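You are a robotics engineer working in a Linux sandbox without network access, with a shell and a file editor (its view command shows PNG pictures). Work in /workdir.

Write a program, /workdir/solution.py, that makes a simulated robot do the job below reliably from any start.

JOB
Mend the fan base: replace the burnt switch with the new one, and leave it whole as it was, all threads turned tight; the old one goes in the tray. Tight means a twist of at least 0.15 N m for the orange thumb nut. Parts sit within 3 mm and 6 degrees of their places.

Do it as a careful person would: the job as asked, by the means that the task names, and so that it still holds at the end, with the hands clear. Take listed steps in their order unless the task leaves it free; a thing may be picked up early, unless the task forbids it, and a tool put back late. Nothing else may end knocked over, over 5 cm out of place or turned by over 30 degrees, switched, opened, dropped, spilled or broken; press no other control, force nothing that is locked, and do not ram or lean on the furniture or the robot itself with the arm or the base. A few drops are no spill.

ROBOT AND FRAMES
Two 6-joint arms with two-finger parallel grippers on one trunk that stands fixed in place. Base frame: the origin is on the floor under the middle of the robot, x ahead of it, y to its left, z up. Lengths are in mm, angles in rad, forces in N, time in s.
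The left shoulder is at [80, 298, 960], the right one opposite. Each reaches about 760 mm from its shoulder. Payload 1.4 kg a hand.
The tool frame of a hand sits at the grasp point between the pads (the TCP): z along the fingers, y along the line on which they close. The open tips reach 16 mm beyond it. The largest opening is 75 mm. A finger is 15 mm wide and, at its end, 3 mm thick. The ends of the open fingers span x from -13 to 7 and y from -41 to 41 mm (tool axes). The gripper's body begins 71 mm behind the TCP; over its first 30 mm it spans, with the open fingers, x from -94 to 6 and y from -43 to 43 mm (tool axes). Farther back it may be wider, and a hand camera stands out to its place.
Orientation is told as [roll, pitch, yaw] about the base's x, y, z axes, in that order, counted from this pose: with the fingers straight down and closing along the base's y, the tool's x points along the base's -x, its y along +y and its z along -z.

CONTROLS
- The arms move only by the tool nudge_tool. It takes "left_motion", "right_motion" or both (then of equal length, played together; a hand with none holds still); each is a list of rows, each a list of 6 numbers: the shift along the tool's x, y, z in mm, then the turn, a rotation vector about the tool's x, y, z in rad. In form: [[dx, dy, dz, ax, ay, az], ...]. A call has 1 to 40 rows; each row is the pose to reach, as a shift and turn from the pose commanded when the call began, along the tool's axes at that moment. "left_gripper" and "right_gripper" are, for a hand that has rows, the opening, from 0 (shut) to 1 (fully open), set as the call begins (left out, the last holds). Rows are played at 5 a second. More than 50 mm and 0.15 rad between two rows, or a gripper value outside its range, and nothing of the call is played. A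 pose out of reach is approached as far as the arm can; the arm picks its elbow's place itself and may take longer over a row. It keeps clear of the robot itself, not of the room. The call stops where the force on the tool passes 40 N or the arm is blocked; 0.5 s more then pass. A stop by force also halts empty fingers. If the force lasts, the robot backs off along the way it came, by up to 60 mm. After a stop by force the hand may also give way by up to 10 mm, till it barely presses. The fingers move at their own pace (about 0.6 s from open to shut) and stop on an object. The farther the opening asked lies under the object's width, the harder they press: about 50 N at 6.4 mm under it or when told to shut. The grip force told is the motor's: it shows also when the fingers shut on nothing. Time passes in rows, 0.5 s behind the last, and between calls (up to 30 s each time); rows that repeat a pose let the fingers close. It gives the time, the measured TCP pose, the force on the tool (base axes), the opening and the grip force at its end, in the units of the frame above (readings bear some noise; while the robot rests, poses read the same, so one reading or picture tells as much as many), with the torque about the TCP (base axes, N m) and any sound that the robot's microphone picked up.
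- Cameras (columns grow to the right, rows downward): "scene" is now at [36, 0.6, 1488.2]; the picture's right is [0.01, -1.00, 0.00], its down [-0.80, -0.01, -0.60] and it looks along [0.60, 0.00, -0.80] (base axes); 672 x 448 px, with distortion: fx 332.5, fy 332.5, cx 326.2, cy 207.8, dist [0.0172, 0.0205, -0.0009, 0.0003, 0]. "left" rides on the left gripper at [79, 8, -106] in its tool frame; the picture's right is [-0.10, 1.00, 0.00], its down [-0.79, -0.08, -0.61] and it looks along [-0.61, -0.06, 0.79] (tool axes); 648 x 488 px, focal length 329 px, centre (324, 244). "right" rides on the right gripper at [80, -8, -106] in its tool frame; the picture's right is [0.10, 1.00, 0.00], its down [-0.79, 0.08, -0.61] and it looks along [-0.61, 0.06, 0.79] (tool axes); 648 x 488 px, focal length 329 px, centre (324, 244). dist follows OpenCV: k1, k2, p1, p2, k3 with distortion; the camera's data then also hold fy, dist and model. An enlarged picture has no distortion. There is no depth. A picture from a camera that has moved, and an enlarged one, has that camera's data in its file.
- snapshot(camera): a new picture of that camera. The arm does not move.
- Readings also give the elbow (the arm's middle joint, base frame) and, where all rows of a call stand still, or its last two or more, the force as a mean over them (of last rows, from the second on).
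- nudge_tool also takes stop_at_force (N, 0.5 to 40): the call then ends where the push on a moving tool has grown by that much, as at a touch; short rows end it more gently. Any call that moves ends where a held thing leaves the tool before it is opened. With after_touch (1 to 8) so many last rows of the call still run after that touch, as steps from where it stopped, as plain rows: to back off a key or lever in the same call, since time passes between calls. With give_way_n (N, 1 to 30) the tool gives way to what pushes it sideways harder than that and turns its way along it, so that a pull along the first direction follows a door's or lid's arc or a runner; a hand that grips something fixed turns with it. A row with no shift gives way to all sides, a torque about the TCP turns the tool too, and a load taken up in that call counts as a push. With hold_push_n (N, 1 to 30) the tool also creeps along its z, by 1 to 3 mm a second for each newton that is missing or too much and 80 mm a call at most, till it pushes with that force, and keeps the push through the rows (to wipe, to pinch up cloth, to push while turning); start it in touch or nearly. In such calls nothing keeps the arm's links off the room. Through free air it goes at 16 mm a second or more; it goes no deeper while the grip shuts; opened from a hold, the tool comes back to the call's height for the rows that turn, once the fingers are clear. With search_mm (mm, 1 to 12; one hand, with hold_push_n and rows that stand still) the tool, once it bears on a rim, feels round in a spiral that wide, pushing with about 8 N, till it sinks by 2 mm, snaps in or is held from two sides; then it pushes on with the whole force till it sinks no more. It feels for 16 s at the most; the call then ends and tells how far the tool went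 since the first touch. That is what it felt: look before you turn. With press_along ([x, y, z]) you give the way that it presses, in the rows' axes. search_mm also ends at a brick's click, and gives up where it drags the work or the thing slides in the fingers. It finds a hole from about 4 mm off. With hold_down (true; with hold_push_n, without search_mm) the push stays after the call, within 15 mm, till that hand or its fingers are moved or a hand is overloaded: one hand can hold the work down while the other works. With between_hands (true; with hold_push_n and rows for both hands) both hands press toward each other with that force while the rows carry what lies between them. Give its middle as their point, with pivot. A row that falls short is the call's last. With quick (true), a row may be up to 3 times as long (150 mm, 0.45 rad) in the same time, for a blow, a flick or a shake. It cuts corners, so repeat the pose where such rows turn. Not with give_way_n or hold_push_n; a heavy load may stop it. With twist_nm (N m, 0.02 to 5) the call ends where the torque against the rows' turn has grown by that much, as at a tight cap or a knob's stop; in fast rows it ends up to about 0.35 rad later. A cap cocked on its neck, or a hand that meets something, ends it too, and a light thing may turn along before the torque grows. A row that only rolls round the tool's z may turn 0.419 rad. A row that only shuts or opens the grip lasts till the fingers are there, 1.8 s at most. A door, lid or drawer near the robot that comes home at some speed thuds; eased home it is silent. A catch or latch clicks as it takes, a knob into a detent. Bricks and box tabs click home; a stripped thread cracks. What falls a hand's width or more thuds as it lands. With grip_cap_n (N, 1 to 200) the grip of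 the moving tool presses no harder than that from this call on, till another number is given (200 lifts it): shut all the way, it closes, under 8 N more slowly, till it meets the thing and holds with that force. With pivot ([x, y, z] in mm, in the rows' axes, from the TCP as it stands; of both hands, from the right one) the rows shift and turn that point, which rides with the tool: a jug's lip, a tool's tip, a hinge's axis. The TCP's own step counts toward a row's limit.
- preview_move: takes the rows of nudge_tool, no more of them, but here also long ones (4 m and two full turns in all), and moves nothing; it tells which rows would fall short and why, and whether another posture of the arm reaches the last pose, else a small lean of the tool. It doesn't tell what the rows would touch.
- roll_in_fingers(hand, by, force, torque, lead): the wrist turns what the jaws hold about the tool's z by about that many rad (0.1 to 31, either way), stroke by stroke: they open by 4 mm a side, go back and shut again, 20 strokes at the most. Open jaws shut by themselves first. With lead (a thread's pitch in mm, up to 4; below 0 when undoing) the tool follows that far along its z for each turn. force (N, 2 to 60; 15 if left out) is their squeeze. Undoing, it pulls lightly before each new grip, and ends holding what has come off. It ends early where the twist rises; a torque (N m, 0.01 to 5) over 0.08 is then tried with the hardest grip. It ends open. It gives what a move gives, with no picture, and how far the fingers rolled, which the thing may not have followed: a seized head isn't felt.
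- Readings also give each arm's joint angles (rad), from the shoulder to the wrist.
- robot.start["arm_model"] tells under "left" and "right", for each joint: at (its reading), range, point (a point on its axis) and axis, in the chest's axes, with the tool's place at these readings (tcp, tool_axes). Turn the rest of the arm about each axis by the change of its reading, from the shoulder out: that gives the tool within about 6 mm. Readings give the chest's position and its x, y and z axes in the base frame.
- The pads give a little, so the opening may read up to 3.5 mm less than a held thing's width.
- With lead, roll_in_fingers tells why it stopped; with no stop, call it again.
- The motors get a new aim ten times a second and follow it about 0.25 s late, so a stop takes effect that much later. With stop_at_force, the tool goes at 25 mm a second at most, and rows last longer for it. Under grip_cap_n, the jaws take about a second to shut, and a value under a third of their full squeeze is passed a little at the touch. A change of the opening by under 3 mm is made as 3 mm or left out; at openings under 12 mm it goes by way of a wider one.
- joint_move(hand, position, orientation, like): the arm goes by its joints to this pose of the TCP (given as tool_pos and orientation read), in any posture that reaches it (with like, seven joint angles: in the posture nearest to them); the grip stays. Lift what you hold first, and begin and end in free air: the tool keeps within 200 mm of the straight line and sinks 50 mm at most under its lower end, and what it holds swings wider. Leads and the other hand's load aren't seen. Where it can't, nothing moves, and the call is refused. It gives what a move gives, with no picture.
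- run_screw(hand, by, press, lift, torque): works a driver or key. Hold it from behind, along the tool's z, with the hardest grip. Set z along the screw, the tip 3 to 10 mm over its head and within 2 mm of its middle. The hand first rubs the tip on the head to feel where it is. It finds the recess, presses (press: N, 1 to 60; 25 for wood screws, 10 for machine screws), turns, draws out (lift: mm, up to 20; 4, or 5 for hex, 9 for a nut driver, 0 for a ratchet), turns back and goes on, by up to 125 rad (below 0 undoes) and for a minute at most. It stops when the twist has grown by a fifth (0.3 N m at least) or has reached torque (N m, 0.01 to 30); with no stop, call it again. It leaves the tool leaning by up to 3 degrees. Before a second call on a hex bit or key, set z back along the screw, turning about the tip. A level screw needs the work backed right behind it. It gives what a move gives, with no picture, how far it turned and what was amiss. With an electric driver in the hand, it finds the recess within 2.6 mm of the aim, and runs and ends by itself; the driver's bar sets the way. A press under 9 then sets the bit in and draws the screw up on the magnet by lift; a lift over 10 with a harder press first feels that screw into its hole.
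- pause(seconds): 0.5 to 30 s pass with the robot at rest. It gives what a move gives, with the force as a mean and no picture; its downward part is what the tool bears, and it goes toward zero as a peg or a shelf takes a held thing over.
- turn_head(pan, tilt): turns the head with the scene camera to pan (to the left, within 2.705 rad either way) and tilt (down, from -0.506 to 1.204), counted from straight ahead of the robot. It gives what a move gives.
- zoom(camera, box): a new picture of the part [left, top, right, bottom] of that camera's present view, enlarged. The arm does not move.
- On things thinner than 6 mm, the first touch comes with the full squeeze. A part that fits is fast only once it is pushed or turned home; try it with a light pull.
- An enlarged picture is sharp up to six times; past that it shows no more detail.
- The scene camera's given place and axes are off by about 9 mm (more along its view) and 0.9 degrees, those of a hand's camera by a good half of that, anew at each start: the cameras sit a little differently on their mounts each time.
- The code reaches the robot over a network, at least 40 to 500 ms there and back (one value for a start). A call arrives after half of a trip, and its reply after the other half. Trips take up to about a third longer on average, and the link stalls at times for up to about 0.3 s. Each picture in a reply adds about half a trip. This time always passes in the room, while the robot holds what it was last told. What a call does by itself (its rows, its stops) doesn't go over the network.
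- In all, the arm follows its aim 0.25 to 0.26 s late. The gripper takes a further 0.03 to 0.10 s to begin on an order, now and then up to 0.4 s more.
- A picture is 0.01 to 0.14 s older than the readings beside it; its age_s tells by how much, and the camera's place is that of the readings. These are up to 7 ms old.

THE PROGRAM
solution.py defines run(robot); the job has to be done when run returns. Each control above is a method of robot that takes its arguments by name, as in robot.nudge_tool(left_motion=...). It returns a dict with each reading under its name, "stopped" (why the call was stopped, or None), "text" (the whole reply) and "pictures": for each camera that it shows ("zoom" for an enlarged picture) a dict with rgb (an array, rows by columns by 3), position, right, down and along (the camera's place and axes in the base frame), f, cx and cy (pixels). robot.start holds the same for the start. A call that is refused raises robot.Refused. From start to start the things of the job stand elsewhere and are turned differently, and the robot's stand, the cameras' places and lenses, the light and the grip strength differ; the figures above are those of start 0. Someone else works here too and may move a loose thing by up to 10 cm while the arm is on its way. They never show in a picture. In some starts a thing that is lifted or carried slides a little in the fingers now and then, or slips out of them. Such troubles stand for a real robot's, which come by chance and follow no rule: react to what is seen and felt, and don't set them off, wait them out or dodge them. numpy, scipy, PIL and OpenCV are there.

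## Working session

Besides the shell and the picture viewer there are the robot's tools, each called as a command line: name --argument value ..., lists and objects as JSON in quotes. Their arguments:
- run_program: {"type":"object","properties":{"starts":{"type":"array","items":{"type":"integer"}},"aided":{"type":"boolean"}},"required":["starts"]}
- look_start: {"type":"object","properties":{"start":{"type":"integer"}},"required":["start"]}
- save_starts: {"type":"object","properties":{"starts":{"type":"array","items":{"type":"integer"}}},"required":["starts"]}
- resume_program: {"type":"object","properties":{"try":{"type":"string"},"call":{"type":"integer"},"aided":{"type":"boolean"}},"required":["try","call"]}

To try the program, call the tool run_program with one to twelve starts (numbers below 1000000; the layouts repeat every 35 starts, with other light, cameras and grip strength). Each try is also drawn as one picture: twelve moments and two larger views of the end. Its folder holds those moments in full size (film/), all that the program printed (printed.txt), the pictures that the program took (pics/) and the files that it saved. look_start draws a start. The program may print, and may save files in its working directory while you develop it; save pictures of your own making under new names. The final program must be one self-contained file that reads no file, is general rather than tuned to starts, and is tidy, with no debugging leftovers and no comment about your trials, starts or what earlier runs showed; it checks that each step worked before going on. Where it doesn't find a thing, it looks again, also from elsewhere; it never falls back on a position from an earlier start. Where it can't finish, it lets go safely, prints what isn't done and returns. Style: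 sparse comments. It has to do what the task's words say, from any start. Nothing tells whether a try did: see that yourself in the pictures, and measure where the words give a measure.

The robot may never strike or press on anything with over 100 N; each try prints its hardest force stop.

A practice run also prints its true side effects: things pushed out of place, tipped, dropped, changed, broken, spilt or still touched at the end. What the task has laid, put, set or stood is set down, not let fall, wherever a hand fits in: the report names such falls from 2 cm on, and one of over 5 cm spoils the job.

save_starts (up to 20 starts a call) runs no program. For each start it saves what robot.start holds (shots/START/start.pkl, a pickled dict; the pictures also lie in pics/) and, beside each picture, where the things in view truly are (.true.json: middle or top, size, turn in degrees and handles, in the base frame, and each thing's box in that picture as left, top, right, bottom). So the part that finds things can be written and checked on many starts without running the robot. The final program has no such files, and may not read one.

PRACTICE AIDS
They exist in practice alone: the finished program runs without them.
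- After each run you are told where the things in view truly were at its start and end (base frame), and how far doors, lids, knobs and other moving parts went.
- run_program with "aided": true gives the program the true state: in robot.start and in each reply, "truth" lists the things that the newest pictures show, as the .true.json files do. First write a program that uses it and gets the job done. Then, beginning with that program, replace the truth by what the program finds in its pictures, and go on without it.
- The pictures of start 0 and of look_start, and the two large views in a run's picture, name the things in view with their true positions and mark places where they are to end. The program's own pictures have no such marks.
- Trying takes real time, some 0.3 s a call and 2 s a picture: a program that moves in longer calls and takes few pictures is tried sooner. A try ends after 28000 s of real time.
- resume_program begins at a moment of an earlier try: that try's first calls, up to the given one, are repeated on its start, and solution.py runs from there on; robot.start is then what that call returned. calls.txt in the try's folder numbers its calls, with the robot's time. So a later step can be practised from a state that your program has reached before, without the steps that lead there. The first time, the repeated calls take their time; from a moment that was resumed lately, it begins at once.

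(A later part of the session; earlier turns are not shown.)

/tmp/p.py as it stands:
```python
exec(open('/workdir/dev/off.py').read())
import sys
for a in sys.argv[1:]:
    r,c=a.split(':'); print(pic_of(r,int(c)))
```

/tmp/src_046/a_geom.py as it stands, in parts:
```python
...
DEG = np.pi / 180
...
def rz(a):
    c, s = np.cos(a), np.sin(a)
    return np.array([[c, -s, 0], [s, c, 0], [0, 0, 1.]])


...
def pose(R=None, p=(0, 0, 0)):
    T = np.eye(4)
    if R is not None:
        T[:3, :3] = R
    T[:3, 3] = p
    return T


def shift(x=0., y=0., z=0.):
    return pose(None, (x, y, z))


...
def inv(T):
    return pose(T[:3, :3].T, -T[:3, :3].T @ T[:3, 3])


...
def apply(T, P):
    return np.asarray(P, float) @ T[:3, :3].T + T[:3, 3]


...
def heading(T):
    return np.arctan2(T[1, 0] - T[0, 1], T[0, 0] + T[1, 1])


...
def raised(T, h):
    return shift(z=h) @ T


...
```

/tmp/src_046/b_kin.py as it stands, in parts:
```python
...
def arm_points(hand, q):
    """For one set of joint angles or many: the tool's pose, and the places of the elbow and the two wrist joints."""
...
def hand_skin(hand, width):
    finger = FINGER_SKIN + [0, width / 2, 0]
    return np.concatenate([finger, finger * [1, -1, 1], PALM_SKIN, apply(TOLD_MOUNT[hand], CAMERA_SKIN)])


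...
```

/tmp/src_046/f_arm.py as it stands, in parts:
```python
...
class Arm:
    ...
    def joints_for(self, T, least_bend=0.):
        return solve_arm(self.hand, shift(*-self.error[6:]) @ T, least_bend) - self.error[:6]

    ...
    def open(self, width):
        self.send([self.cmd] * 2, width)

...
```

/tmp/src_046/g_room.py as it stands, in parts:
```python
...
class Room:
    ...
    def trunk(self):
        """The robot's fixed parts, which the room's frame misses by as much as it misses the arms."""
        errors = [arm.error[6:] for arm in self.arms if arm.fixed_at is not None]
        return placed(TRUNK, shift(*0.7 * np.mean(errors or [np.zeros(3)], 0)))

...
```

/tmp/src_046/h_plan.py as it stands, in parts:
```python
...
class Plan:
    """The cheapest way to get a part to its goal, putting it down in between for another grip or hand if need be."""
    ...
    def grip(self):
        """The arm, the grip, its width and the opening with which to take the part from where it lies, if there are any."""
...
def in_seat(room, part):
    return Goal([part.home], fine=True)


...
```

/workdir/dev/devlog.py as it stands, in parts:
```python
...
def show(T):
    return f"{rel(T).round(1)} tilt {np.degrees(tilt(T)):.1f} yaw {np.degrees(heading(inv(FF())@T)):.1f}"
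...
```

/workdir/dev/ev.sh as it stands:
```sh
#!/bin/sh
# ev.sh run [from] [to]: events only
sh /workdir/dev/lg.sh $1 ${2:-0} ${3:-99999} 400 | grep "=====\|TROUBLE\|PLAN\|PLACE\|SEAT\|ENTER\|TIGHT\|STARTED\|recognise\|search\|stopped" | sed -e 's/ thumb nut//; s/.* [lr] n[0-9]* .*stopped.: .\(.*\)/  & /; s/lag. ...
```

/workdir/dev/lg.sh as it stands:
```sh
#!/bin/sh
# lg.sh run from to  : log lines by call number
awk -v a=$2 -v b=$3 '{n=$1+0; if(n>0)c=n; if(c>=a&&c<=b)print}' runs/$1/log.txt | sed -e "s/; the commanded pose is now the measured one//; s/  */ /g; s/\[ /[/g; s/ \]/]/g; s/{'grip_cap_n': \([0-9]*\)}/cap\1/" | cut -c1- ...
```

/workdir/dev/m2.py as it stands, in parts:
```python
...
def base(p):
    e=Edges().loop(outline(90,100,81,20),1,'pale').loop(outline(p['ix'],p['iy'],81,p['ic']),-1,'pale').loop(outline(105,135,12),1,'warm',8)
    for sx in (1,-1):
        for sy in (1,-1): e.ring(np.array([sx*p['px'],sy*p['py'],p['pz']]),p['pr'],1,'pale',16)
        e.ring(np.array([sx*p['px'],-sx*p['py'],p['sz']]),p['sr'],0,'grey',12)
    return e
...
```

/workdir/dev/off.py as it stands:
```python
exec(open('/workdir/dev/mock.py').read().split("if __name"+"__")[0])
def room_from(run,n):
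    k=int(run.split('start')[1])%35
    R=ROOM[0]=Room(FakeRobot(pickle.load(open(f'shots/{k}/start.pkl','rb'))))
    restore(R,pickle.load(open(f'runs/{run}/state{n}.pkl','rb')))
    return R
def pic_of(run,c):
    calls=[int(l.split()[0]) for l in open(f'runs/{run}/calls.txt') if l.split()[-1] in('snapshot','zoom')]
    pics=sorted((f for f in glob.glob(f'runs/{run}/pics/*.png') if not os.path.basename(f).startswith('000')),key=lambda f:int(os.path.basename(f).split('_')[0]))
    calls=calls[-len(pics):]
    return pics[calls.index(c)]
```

```bash
cd /workdir; sh dev/lg.sh 047_start151 372 416 240 | cut -c1-260
```

```text
 372 sight new switch 0.94 123 change [-1. -4.8 2.1] [0.12 -0.13 0.72]
 372 likeness 0.82
 372 LOCATED new switch [-157.2 15.1 7.1] tilt 0.0 yaw 14.6
 373 727 r n2 [-154.5 10.5 53.3] lag [-1.4 -5.1 0.8] [-0.7 -0.1 0.3] F [-1.4 -2.9 0.1] M [0. 0.03 -0.01] w 30.0 
 374 728 r n1 [-156.6 15.4 49.5] lag [-0.5 -3.7 0.1] [-0.7 -0.1 0.4] F [-0.6 -1.4 0.4] M [-0.05 0. 0.01] w 30.0 
 375 728 r n1 [-157.8 16.3 47.6] lag [-0.4 -2.2 1.3] [-0.6 -0.2 0.3] F [0. -1. 1.] M [-0.06 0.01 0.] w 30.0 
 376 729 r n1 [-157.9 15. 44.7] lag [-1.1 -2.1 2.2] [-0.6 -0.2 0.3] F [-0.1 0.4 1.5] M [-0.04 -0.01 0.05] w 30.0 
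 377 730 r n1 [-157.6 15.5 43.3] lag [-1. -1.6 1.7] [-0.6 -0.2 0.3] F [-0.4 -0.1 1.2] M [-0.03 -0.02 0.01] w 30.0 
 378 sight fan base 1.0 52 change [0.2 0.1 0.1] [0.01 -0.03 0.1]
 379 sight new switch 0.66 99 change [0.7 0.3 0.4] [-0.06 -0.07 -0.17]
 379 likeness 0.82
 379 LOCATED new switch [-157.3 14.7 7.1] tilt 0.0 yaw 14.8
 380 732 r n2 [-157.9 16. 42.7] lag [-0.4 -0.9 1.1] [-0.5 -0.3 0.3] F [0.6 -0.5 0.] M [-0.02 0.03 0.01] w 30.0 
 381 732 r n1 [-157.2 14.2 38.7] lag [-0.9 -1.7 1.9] [-0.7 -0.2 0.2] F [-0.3 0.4 1.] M [-0.05 0.02 0.03] w 30.0 
 382 733 r n1 [-157.4 14.4 32.8] lag [-1.1 -1.7 0.7] [-0.7 -0.2 0.3] F [-0.8 -1.3 1.2] M [-0.03 -0.03 0.02] w 30.0 
 383 734 r n1 [-157.5 14.6 29.] lag [-1.3 -1.6 0.9] [-0.7 -0.2 0.3] F [0.8 0.3 0.8] M [-0.05 0.01 0.02] w 30.0 
 384 736 r n2 g0 [-157.2 16. 28.4] lag [-0.1 -0.9 0.3] [-0.2 -0.3 0.1] F [-0.8 -0.7 0.8] M [-0.02 -0.05 0.01] w 15.3 cap40 
 385 737 r n1 [-157.5 16.3 29.9] lag [-0.1 -0.4 -3.1] [-0.3 -0.3 0.1] F [0.2 0.8 -1.2] M [0.01 0. 0.03] w 15.3 
 386 737 r n1 [-157. 15.9 32.8] lag [-0. -1.1 -3.2] [-0.4 -0.2 0.1] F [-0.7 0.3 -0.2] M [0.02 -0.04 0.01] w 15.3 
 387 738 r n1 [-157.6 15.3 35.4] lag [-0.9 -1.1 -3.6] [-0.4 -0.2 0.1] F [0.5 0.5 -1.3] M [0.02 -0.06 -0.01] w 15.3 
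 388 740 r n6 [-157.5 15.9 70.6] lag [-0.3 -0.6 -2.4] [-0.2 -0.4 0.2] F [0.6 0.7 -1.2] M [-0.04 -0.03 0.02] w 0.0 {'stopped': 'stopped in row 6 (right hand): the held thing left the tool', 'stopped in row 6 (right hand)': 'the held thing le
 389 TROUBLE the right arm: stopped in row 6 (right hand): the held thing left the tool
 390 742 r n2 g0 [-157.2 15.9 70.5] lag [0.2 -0.2 -0.1] [-0.1 -0.1 0.] F [0.3 0.6 -0.3] M [0. 0.03 -0.02] w 0.0 cap40 
 391 744 r n2 g30 [-157.1 15.9 70.4] lag [0.2 -0.3 -0.2] [-0.1 -0.1 0.] F [0.2 0.2 0.] M [-0.02 0.01 0.03] w 30.0 
 392 744 r n1 [-157.1 16.3 73.2] lag [0.5 0. -2.4] [-0.1 -0.1 0.] F [0.2 -0.3 -1.9] M [0.05 -0.03 0.02] w 30.0 
 393 745 r n1 [-157.4 17.1 75.8] lag [0.8 0.7 -2.8] [-0.1 -0.1 0.] F [0.9 0.5 -0.9] M [0.03 -0.03 -0.02] w 30.0 
 394 746 r n1 [-157.5 16.9 79.5] lag [0.5 0.6 -2.1] [0.1 -0.2 0.1] F [1.4 1.1 -1.6] M [0. -0.01 -0.01] w 30.0 
 395 748 r n4 [-158. 17.2 96.5] lag [-0. 0.6 -3.] [-0.2 0.1 0.1] F [0.2 -1.1 -2.2] M [0.01 -0.04 -0.01] w 30.0 
 396 sight fan base 0.99 92 change [-0.4 1. -0.3] [0.28 0.19 -0.04]
 397 recognise new switch 0.79 0.76 [-177.6 14.7 10.4] tilt 89.4 yaw 24.9 TRUE [-179.6 11.3 17.] t90 err [-2.1 1.3 -0.4]
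 397 PLAN new switch from [-177.2 14.7 11.] tilt 90.0 yaw 25.7 left width 16.0 30.0 roll 0 lean 50 cost 6.5 stops
 398 762 r n34 [115.5 -370.3 291.4] lag [1.1 -1.7 -0.4] [-0.6 -0. 0.4] F [-1.3 1.4 -1.2] M [0. -0.03 0.] w 30.0 
 399 772 l n40 g30 [-196.1 -1.6 112.7] lag [-7.5 -4.2 6.6] [-0. 1.3 -3.3] F [0.6 1.8 7.3] M [0.44 1.2 -0.08] w 30.0 {'stopped': "stopped in row 40 (left hand): the arm was blocked (hand on the robot's body)", 'stops so far': 1, 'stopped in 
 400 TROUBLE the left arm: stopped in row 40 (left hand): the arm was blocked (hand on the robot's body)
 401 773 l n2 g40 [-196. -2. 113.2] lag [-0.2 -0.4 0.5] [-0. 0. -0.1] F [0.1 0.8 2.1] M [0.07 0.28 -0.04] w 39.9 {'stops so far': 1}
 402 774 l n1 [-194.6 -2.4 116.3] lag [0.5 -1.7 -1.5] [-0.4 -0.1 -0.2] F [-0.9 0.1 -1.4] M [-0.06 0.03 0.01] w 39.9 {'stops so far': 1}
 403 775 l n1 [-195.2 -2. 119.5] lag [0.4 -1.1 -1.3] [-0.4 -0.1 -0.2] F [0.2 -0.1 -1.5] M [-0.05 -0.01 0.01] w 39.9 {'stops so far': 1}
 404 777 l n4 [-193.7 -2.9 138.8] lag [0.4 -1.7 -0.7] [-0.1 -0.1 -0.1] F [1.1 -0.5 -1.4] M [-0.05 -0.03 0.] w 39.9 {'stops so far': 1}
 404 PLAN new switch from [-177.2 14.7 11.] tilt 90.0 yaw 25.7 left width 16.0 30.0 roll 0 lean 50 cost 6.5 stops
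 405 785 l n12 g30 [-195.5 -5.1 108.7] lag [-9.5 -7.2 37.3] [0.4 2.8 -5.] F [-1.5 1.8 5.1] M [0.33 0.82 -0.06] w 30.0 {'stopped': "stopped in row 11 (left hand): the force on the tool passed its limit at 58 N (the readings are from after th
 406 TROUBLE the left arm: stopped in row 11 (left hand): the force on the tool passed its limit at 58 N (the readings are from after the stop) (hand on the robot's body)
 407 787 l n2 g40 [-195.9 -4.4 109.3] lag [0.2 0.8 0.6] [0.1 -0.1 0.3] F [-0.1 -0. 2.6] M [0.09 0.25 -0.01] w 39.9 {'stops so far': '2, the hardest at 58 N'}
 408 788 l n1 [-195. -3.6 112.5] lag [1.5 0.6 -1.3] [-0.2 -0.3 0.4] F [0.4 0.2 -1.6] M [-0.08 -0.01 0.05] w 39.9 {'stops so far': '2, the hardest at 58 N'}
 409 789 l n1 [-194.2 -4.7 116.2] lag [1.3 -0.7 -0.6] [-0.2 -0.3 0.4] F [-1. 0. -1.7] M [-0.01 0. 0.02] w 39.9 {'stops so far': '2, the hardest at 58 N'}
 410 790 l n4 [-193.3 -4. 134.6] lag [1.1 -0.3 -1.6] [-0.2 -0.1 0.] F [0.9 0.4 -1.1] M [0.02 -0.02 -0.03] w 39.9 {'stops so far': '2, the hardest at 58 N'}
 410 PLAN new switch from [-177.2 14.7 11.] tilt 90.0 yaw 25.7 left width 16.0 30.0 roll 0 lean 50 cost 6.5 stops
 411 799 l n12 g30 [-197.5 -0.5 109.6] lag [-7.6 -2.6 38.2] [0.8 2.1 -3.9] F [-1. 1.9 5.2] M [0.24 0.72 -0.08] w 30.0 {'stopped': "stopped in row 11 (left hand): the force on the tool passed its limit at 48 N (the readings are from after th
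 412 TROUBLE the left arm: stopped in row 11 (left hand): the force on the tool passed its limit at 48 N (the readings are from after the stop) (hand on the robot's body)
 413 801 l n2 g40 [-197.3 -0.3 110.] lag [0.2 0. 0.4] [-0. 0.1 -0.1] F [0.1 1. 3.4] M [0.18 0.48 -0.04] w 39.9 {'stops so far': '3, the hardest at 58 N'}
 414 802 l n1 [-197. -0.7 113.] lag [0.2 -0.5 -1.6] [-0.3 -0.1 -0.1] F [-0.4 -0.7 -1.1] M [-0.06 -0.02 -0.02] w 39.9 {'stops so far': '3, the hardest at 58 N'}
 415 802 l n1 [-196.8 -0.9 116.4] lag [0.2 -0.8 -1.2] [-0.3 -0.1 -0.1] F [0.6 0.3 -1.1] M [-0.05 -0.02 -0.02] w 39.9 {'stops so far': '3, the hardest at 58 N'}
 416 804 l n4 [-195.7 -1.1 135.7] lag [0.7 -1. -0.8] [-0.3 -0.1 -0.] F [1.4 -0.8 0.2] M [-0.01 -0.03 0.] w 39.9 {'stops so far': '3, the hardest at 58 N'}
 416 PLAN new switch from [-177.2 14.7 11.] tilt 90.0 yaw 25.7 left width 16.0 30.0 roll 0 lean 50 cost 6.5 stops
```

```bash
cd /workdir; cat src/b_kin.py; ls runs/047_start151/film; sed -n 396,406p runs/047_start151/calls.txt | cut -c1-200
```

```text
# ---------------------------------------------------------------- the robot's build

SIDE = {'left': 1., 'right': -1.}
FINGERS_DOWN = np.diag([-1., 1., -1.])
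# The elbow is kept bent: nearly straight, it does not follow well and spoils the force readings.
Q_LOW = np.array([-1.9, -1.47, 0.6, -1.47, 0.2, -2.])
Q_HIGH = np.array([1.9, 2., 2.9, 1.48, 2.94, 2.])
Q_REST = np.array([-0.8, 0.05, 1.55, 1.35, np.pi / 2, 0.])
UPPER_ARM, FOREARM, FOREARM_ANGLE, WRIST = 264., np.hypot(245, 60), np.arctan2(60, 245), 74.
WRIST_TO_TCP = np.array([44., 0., 166.3])
TOLD_MOUNT = {'left': pose(rot([-0.4962, -0.5473, 1.6021]), [79.47, 7.77, -105.6]),
              'right': pose(rot([-0.5332, -0.4836, 1.4159]), [79.47, -7.77, -105.6])}


def shoulder(hand):
    return np.array([60., 300. * SIDE[hand], 960.])


def tool_axes(yaw, lean=0.):
    """Fingers down and turned by yaw, with their tips leaning ahead by lean."""
    return rz(yaw) @ ry(-lean) @ FINGERS_DOWN


def arm_points(hand, q):
    """For one set of joint angles or many: the tool's pose, and the places of the elbow and the two wrist joints."""
    s, (turn, lift, elbow, bend, tip, roll) = SIDE[hand], q.T
    pitch = lift + elbow + bend - np.pi / 2
    rises = np.array([np.pi / 2 - lift, np.pi / 2 - lift - elbow + FOREARM_ANGLE, -pitch]).T
    out, up = (np.cumsum(f(rises) * [UPPER_ARM, FOREARM, WRIST], -1).T for f in (np.cos, np.sin))
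    joints = shoulder(hand) + np.stack([(out + 20) * np.cos(turn), (out + 20) * np.sin(-s * turn), up], -1)
    R = Rotation.from_euler('ZYX', np.array([-s * turn, pitch - np.pi / 2, s * (tip - np.pi / 2)]).T)
    T = np.zeros(q.shape[:-1] + (4, 4)) + np.eye(4)
    T[..., :3, :3] = (R * Rotation.from_rotvec(np.multiply.outer(s * roll, UP))).as_matrix() @ FINGERS_DOWN
    T[..., :3, 3] = joints[2] + T[..., :3, :3] @ WRIST_TO_TCP
    return T, joints


def forward(hand, q):
    return arm_points(hand, q)[0]


def solve_arm(hand, T, least_bend=0.):
    """The joint angles for one tool pose or many; out of reach, the elbow has its least bend."""
    s, R = SIDE[hand], T[..., :3, :3]
    w = T[..., :3, 3] - R @ WRIST_TO_TCP - shoulder(hand)
    azimuth = np.arctan2(w[..., 1], w[..., 0])
    c, n = np.cos(azimuth)[..., None], np.sin(azimuth)[..., None]
    ahead, aside, up = c * R[..., 0, :] + n * R[..., 1, :], c * R[..., 1, :] - n * R[..., 0, :], R[..., 2, :]
    pitch = np.arctan2(-up[..., 2], ahead[..., 2])
    x, z = np.hypot(w[..., 0], w[..., 1]) - 20. - WRIST * np.cos(pitch), w[..., 2] + WRIST * np.sin(pitch)
    bend = np.arccos(np.clip((x * x + z * z - UPPER_ARM ** 2 - FOREARM ** 2) / (2 * UPPER_ARM * FOREARM), -1, np.cos(least_bend)))
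    lift = np.pi / 2 - np.arctan2(z, x) - np.arctan2(FOREARM * np.sin(bend), UPPER_ARM + FOREARM * np.cos(bend))
    elbow = bend + FOREARM_ANGLE
    hinge = -np.sin(pitch)[..., None] * ahead - np.cos(pitch)[..., None] * up
    return np.stack([-s * azimuth, lift, elbow, pitch - lift - elbow + np.pi / 2,
                     np.pi / 2 + s * np.arcsin(np.clip(aside[..., 2], -1, 1)), s * np.arctan2(hinge[..., 1], hinge[..., 0])], -1)


def leaned(hand, T, angle):
    """One tool pose or many, turned about the TCP so that the tips lean farther from the shoulder."""
    out = (T[..., :3, 3] - T[..., :3, :3] @ WRIST_TO_TCP - shoulder(hand)) * [1, 1, 0]
    axis = np.cross(out, UP) / np.linalg.norm(out, axis=-1, keepdims=True)
    T = T.copy()
    T[..., :3, :3] = Rotation.from_rotvec(axis * angle).as_matrix() @ T[..., :3, :3]
    return T


def eased(hand, T):
    """The tool pose, with a little more lean where the elbow or the wrist's hinge is at its end."""
    for angle in np.arange(0, 8, 0.25) * DEG:
        q = solve_arm(hand, leaned(hand, T, angle))
        if q[2] > Q_LOW[2] and q[3] < Q_HIGH[3]:
            return leaned(hand, T, angle)
    return T


def jacobian(hand, q):
    """The tool's motion, in its own axes, for each joint's."""
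    back = inv(forward(hand, q))
    return np.array([untwist(back @ T) / 1e-4 for T in forward(hand, q + 1e-4 * np.eye(6))]).T


# z, the back edge's x, and the thickness
FINGER_PROFILE = [(16., -4.5, 3.), (-10., -30., 7.5), (-34., -55., 17.), (-49., -92., 25.), (-66., -94., 25.)]


def finger_piece(a, b, side):
    return Solid([(x, side * y, z) for z, back, thick in (a, b) for x in (back, 6.5) for y in (0, thick)])


def finger_skin():
    z = np.r_[16:-34:-4, -34:-49:-2.5, -49:-66:-8]
    heights, backs, thicknesses = np.transpose(FINGER_PROFILE[::-1])
    return np.concatenate([np.c_[x, y, z] for x in (np.interp(z, heights, backs), 6.5 + 0 * z)
                           for y in (np.interp(z, heights, thicknesses), 0 * z)])


FINGER = {side: [finger_piece(a, b, side) for a, b in zip(FINGER_PROFILE, FINGER_PROFILE[1:])] for side in (1, -1)}
FINGER_SKIN = finger_skin()
PALM = [block(50, 45, -101, -62, (-44, 0)), post(32, -170, -101, (-44, 0))]
PALM_SKIN = np.concatenate([s.skin(24) for s in PALM + [block(50, 8, -128, -112, (30, 0))]])
CAMERA_SKIN = block(15, 11, -17, 1).skin(16)
SIGHT_LINE = np.linspace([12, 0, 2], [80, 0, -106], 14)


def hand_solids(width):
    return PALM + [s.at(shift(y=side * width / 2)) for side in (1, -1) for s in FINGER[side]]


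def hand_skin(hand, width):
    finger = FINGER_SKIN + [0, width / 2, 0]
    return np.concatenate([finger, finger * [1, -1, 1], PALM_SKIN, apply(TOLD_MOUNT[hand], CAMERA_SKIN)])


def arm_solids(hand, T):
    elbow, hinge, wrist = arm_points(hand, solve_arm(hand, T))[1]
    return [rod(shoulder(hand), elbow, 55), rod(elbow, hinge, 50), rod(hinge, wrist, 45)] + placed(hand_solids(75), T)


SHELF = block(165, 430, 500, 850)
TRUNK = [SHELF, post(50, 850, 1450)] + [post(84, 850, 990, shoulder(hand)[:2]) for hand in SIDE]
00_0s.png
01_39s.png
02_90s.png
03_145s.png
04_237s.png
05_372s.png
06_579s.png
07_762s.png
08_942s.png
09_1102s.png
10_1356s.png
11_1617s.png
396 747.6 s snapshot
397 747.9 s zoom
398 762.4 s nudge_tool
399 771.5 s nudge_tool
400 772.4 s joint_move
401 773.4 s nudge_tool
402 774.2 s nudge_tool
403 775.1 s nudge_tool
404 776.6 s nudge_tool
405 785.2 s nudge_tool
406 786.1 s joint_move
```

View /workdir/runs/047_start151/film.png

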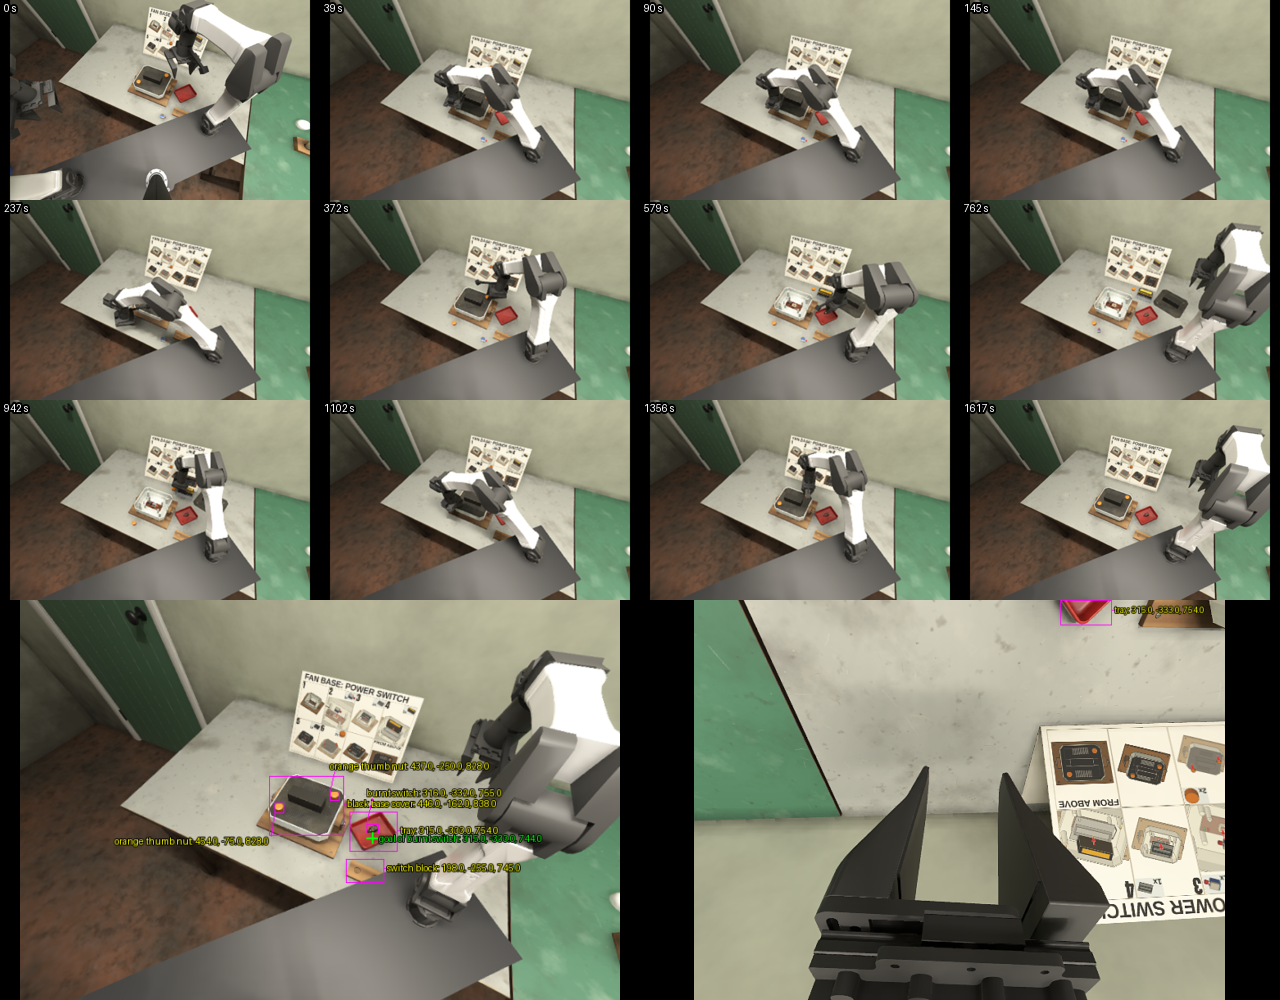

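```bash
cd /workdir; cat > /tmp/t42.py <<'P'
exec(open('/workdir/dev/off.py').read())
run='047_start151'
R=room_from(run,6)
B=R.base.pose; print(B.round(2)); print([a.error.round(3) for a in R.arms],[a.fixed_at is None for a in R.arms])
p=R.new
# lying pose
for rest in p.rests[1:3]:
    for yaw in np.arange(0,360,0.5):
        T=B@shift(-177.2,14.7,0)@pose(rz(yaw*DEG))@shift(*-rest[:2,3])@rest
        if abs(np.degrees(heading(inv(B)@T))-25.7)<0.3: print(show(T)); keep=T
for rest in p.rests: print(rest[2].round(2))
rest=p.rests[4]
for yaw in np.arange(0,360,0.5):
    T=B@shift(-177.2,14.7,0)@pose(rz(yaw*DEG))@shift(*-rest[:2,3])@rest
    if abs(np.degrees(heading(inv(B)@T))-25.7)<0.3: keep=T
print(show(keep))
p.pose=keep; p.lost=False
plan=Plan(R,p,in_seat(R,p)); arm,grip,w,op=plan.grip()
tool=p.pose@grip; print(arm.hand,show(tool),tool.round(2))
for h in (0,40,90):
    T=raised(tool,h); P=apply(T,hand_skin('left',30)); k=np.argsort(P[:,0])[:3]
    print(h,P[k].round(0),hand_skin('left',30)[k].round(0), arm_points('left',arm.joints_for(T))[1].round(0))
print(R.trunk()[0].corners.max(0))
P
python /tmp/t42.py; ls runs/047_start151/pics | sed -n 1,400p | tail -5; python /tmp/p.py 047_start151:418 047_start151:419 047_start151:420 2>&1 | tail -3; sh dev/lg.sh 047_start151 416 424 200 | cut -c1-200
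```

```text
[[   0.71    0.7     0.    461.25]
 [  -0.7     0.71    0.   -166.97]
 [   0.      0.      1.    730.82]
 [   0.      0.      0.      1.  ]]
[array([0., 0., 0., 0., 0., 0., 0., 0., 0.]), array([ -0.01,  -0.  ,   0.01,   0.01,  -0.04,   0.04,  21.42, -11.58,  -5.93])] [True, False]
[-177.2   14.7    8.2] tilt 90.0 yaw 25.5
[-177.2   14.7    8.2] tilt 90.0 yaw 26.0
[-177.2   14.7    8.2] tilt 90.0 yaw 25.5
[-177.2   14.7    8.2] tilt 90.0 yaw 26.0
[0.  0.  1.  7.1]
[ 0.  -1.   0.   8.2]
[0.  1.  0.  8.2]
[-0.   0.  -1.  16.3]
[ 1.  0.  0. 11.]
[-177.2   14.7   11. ] tilt 90.0 yaw 25.5
left [-194.5    8.3   19.7] tilt 129.5 yaw 8.4 [[ -0.61   0.43   0.67 328.95]
 [  0.21   0.9   -0.38 -24.19]
 [ -0.77  -0.09  -0.64 750.55]
 [  0.     0.     0.     1.  ]]
0 [[191.  35. 746.]
 [191.  35. 761.]
 [192.  35. 768.]] [[ 100.   -5. -112.]
 [  88.   -6. -121.]
 [  83.   -7. -126.]] [[ 159.  155. 1173.]
 [ 213.   75.  940.]
 [ 244.   30.  890.]]
40 [[191.  35. 786.]
 [191.  35. 801.]
 [192.  35. 808.]] [[ 100.   -5. -112.]
 [  88.   -6. -121.]
 [  83.   -7. -126.]] [[ 139.  184. 1195.]
 [ 213.   75.  980.]
 [ 244.   30.  930.]]
90 [[191.  35. 836.]
 [191.  35. 851.]
 [192.  35. 858.]] [[ 100.   -5. -112.]
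 [  88.   -6. -121.]
 [  83.   -7. -126.]] [[ 115.  219. 1212.]
 [ 213.   75. 1030.]
 [ 244.   30.  980.]]
[180.   421.9  845.85]
904_right.png
987_right.json
987_right.png
988_zoom.json
988_zoom.png
                            ~~~~~~^^^^^^^^^^
  File "<string>", line 11, in pic_of
ValueError: 420 is not in list
 416 804 l n4 [-195.7 -1.1 135.7] lag [0.7 -1. -0.8] [-0.3 -0.1 -0.] F [1.4 -0.8 0.2] M [-0.01 -0.03 0.] w 39.9 {'stops so far': '3, the hardest at 58 N'}
 416 PLAN new switch from [-177.2 14.7 11.] tilt 90.0 yaw 25.7 left width 16.0 30.0 roll 0 lean 50 cost 6.5 stops
 417 812 l n12 g30 [-196.6 7.3 71.1] lag [-1.6 2.4 -0.] [1. 0.4 -0.6] F [0.3 0.1 0.9] M [0.06 0.04 -0.03] w 30.0 {'stops so far': '3, the hardest at 58 N'}
 418 sight fan base 0.5 168 change [0.2 -0.6 2.2] [-0.11 -0.4 -0.07]
 419 sight new switch 0.58 88 change [-1.3 5.5 0.5] [-0.13 0.06 -1.35]
 419 likeness 0.8
 419 LOCATED new switch [-172.6 12.5 11.] tilt 90.0 yaw 27.0
 420 814 l n2 [-192.1 3.7 57.7] lag [-2.5 2. -0.4] [0.8 0.5 -0.8] F [-0.9 1.7 0.4] M [0.06 0.03 -0.07] w 30.0 {'stops so far': '3, the hardest at 58 N'}
 421 815 l n1 [-190.3 4.6 54.5] lag [-2.3 2.6 -0.7] [0.9 0.6 -1.] F [-0.7 1.2 1.8] M [0.03 0.04 -0.02] w 30.0 {'stops so far': '3, the hardest at 58 N'}
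 422 816 l n1 [-189.4 2.7 50.8] lag [-3.4 1.5 -2.] [0.7 0.7 -0.9] F [-0.7 2.3 0.8] M [0.03 0.04 -0.03] w 30.0 {'stops so far': '3, the hardest at 58 N'}
 423 816 l n1 [-188.3 4.4 50.4] lag [-2.3 1.2 -0.5] [0.4 0.6 -0.6] F [-0.9 0.7 1.4] M [0.02 0.01 0.] w 30.0 {'stops so far': '3, the hardest at 58 N'}
 424 sight fan base 0.68 61 change [-0.9 -1.2 -0.1] [-0.08 0.02 -0.15]
```

```bash
cd /workdir; grep -n " l n" runs/047_start151/log.txt | head -8 | cut -c1-170; sh dev/ev.sh 047_start151 300 368 200 | cut -c1-160; sh dev/lg.sh 047_start151 325 345 200 | cut -c1-170 | head -24; grep -l "robot's body" runs/0[34]*/log.txt
```

```text
4:   1 5 l n17  [ 252.9  501.3 1033.2] lag [-3.9 -1.3  1. ] [-0.1  0.8 -0.4] F [-1.4 -1.2 -1.2] M [-0.02  0.07 -0.02] w 75.0  
396: 326 664 l n40 g75 [-86.3  -1.8 180.7] lag [ 0.4 -0.9  1.5] [-0.5 -0.5  0.9] F [-2.4  2.7 -0.8] M [-0.01 -0.02  0.02] w 75.0  
397: 327 665 l n1 g75 [-86.2  -1.9 180.8] lag [ 0.4 -1.   1.6] [-0.5 -0.5  0.9] F [-2.5  2.9 -0.6] M [-0.03 -0.06  0.03] w 75.0  
399: 329 671 l n24 g48 [-155.8    1.4   55.5] lag [-2.3  0.9  0.7] [-0.5  0.4  0.6] F [0.7 0.4 2.1] M [-0.02  0.03  0.01] w 48.0  
404: 332 673 l n2  [-154.     0.1   42.3] lag [-2.   0.3  0.5] [-0.4  0.7  0.8] F [-0.7  1.6  1.1] M [-0.02  0.    0.02] w 48.0  
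405: 333 674 l n1  [-153.7    1.1   39.5] lag [-2.4  0.9  0.7] [-0.3  0.8  0.9] F [-0.6 -0.7  0.2] M [ 0.    0.03 -0.01] w 48.0  
406: 334 674 l n1  [-153.9    1.3   35.6] lag [-3.1  1.7  0.1] [-0.3  0.6  0.5] F [-0.8  2.1  1.4] M [-0.01  0.03 -0.01] w 48.0  
407: 335 675 l n1  [-153.2    1.6   32.6] lag [-3.2  2.1 -0.2] [-0.3  0.7  0.5] F [-0.9  3.1  1.1] M [0.02 0.04 0.02] w 48.0  
 305 PLACE new switch [-154.7 19.3 8.7] tilt 90.0 yaw -17.8 False
 324 PLAN new switch from [-155.2 19.5 8.2] tilt 90.0 yaw -15.3 left width 34.0 48.0 roll 0 lean -35 cost 5.58 stops
 349 PLACE new switch [-156. 11.9 7.2] tilt 2.5 yaw 14.8 False
 368 PLAN new switch from [-155. 10.7 7.1] tilt 0.0 yaw 15.4 right width 16.0 30.0 roll 0 lean 5 cost 0.31 
 325 656 r n37 [111.2 -372.4 287.5] lag [-2.7 -1.8 -1.7] [-0.8 0. 0.5] F [-1.5 1.2 -1.3] M [-0.02 0.02 -0.04] w 37.2 
 326 664 l n40 g75 [-86.3 -1.8 180.7] lag [0.4 -0.9 1.5] [-0.5 -0.5 0.9] F [-2.4 2.7 -0.8] M [-0.01 -0.02 0.02] w 75.0 
 327 665 l n1 g75 [-86.2 -1.9 180.8] lag [0.4 -1. 1.6] [-0.5 -0.5 0.9] F [-2.5 2.9 -0.6] M [-0.03 -0.06 0.03] w 75.0 
 328 sight fan base 0.86 400 change [9.7 -12.7 -2.1] [-3.29 -1.84 2.03]
 329 671 l n24 g48 [-155.8 1.4 55.5] lag [-2.3 0.9 0.7] [-0.5 0.4 0.6] F [0.7 0.4 2.1] M [-0.02 0.03 0.01] w 48.0 
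 330 sight fan base 0.77 72 change [0.3 -0.6 -2.] [0.14 0.73 0.45]
 331 sight new switch 0.67 104 change [0.3 1.9 1.9] [0.01 -0.1 0.61]
 331 likeness 0.71
 331 LOCATED new switch [-153.9 18.4 8.2] tilt 90.0 yaw -15.9
 332 673 l n2 [-154. 0.1 42.3] lag [-2. 0.3 0.5] [-0.4 0.7 0.8] F [-0.7 1.6 1.1] M [-0.02 0. 0.02] w 48.0 
 333 674 l n1 [-153.7 1.1 39.5] lag [-2.4 0.9 0.7] [-0.3 0.8 0.9] F [-0.6 -0.7 0.2] M [0. 0.03 -0.01] w 48.0 
 334 674 l n1 [-153.9 1.3 35.6] lag [-3.1 1.7 0.1] [-0.3 0.6 0.5] F [-0.8 2.1 1.4] M [-0.01 0.03 -0.01] w 48.0 
 335 675 l n1 [-153.2 1.6 32.6] lag [-3.2 2.1 -0.2] [-0.3 0.7 0.5] F [-0.9 3.1 1.1] M [0.02 0.04 0.02] w 48.0 
 336 sight fan base 0.76 37 change [-1.3 0.3 -1.3] [0.1 0.15 -0.08]
 337 sight new switch 0.7 115 change [0.9 0.6 2.1] [-0.3 0. -0.2]
 337 likeness 0.72
 337 LOCATED new switch [-153.8 17.9 8.2] tilt 90.0 yaw -15.8
 338 677 l n2 [-149.6 -0.2 32.8] lag [-1.7 -1.2 -0.2] [-0.9 0.6 0.3] F [-0.5 2.3 1.3] M [0. 0.03 0.01] w 48.0 
 339 678 l n1 [-152.3 0.9 28.7] lag [-2. -0.4 0.9] [-0.4 0.8 0.2] F [0.1 0.9 1.6] M [0. 0.05 -0.04] w 48.0 
 340 679 l n1 [-152.8 0.8 22.7] lag [-2.4 -0.1 0.5] [-0.3 0.8 0.3] F [0.1 0.3 0.9] M [-0.03 0.02 -0.02] w 48.0 
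 341 680 l n1 [-152.8 1.8 18.9] lag [-1.9 0.8 1.6] [-0. 0.6 0.3] F [-2.5 2.3 3.7] M [0.07 0.08 -0.01] w 48.0 
 342 680 l n1 [-152.9 1.7 18.7] lag [-1.8 1.5 2.2] [0.2 0.3 0.1] F [-2.4 2.7 4.3] M [0. 0.06 0.05] w 48.0 
 343 681 l n1 [-152.6 1.1 18.7] lag [-1.9 1.6 2.7] [0.4 0.2 0.] F [-1.8 3.4 3.1] M [-0.05 0.07 -0.03] w 48.0 
 344 683 l n2 g0 [-151.8 1.6 18.6] lag [-1. 1.3 2.6] [0.4 -0.1 0.] F [-1.1 2. 2.7] M [0. 0.03 0.05] w 33.0 cap40 
runs/032_start40/log.txt
runs/033_start40/log.txt
runs/047_start151/log.txt
```

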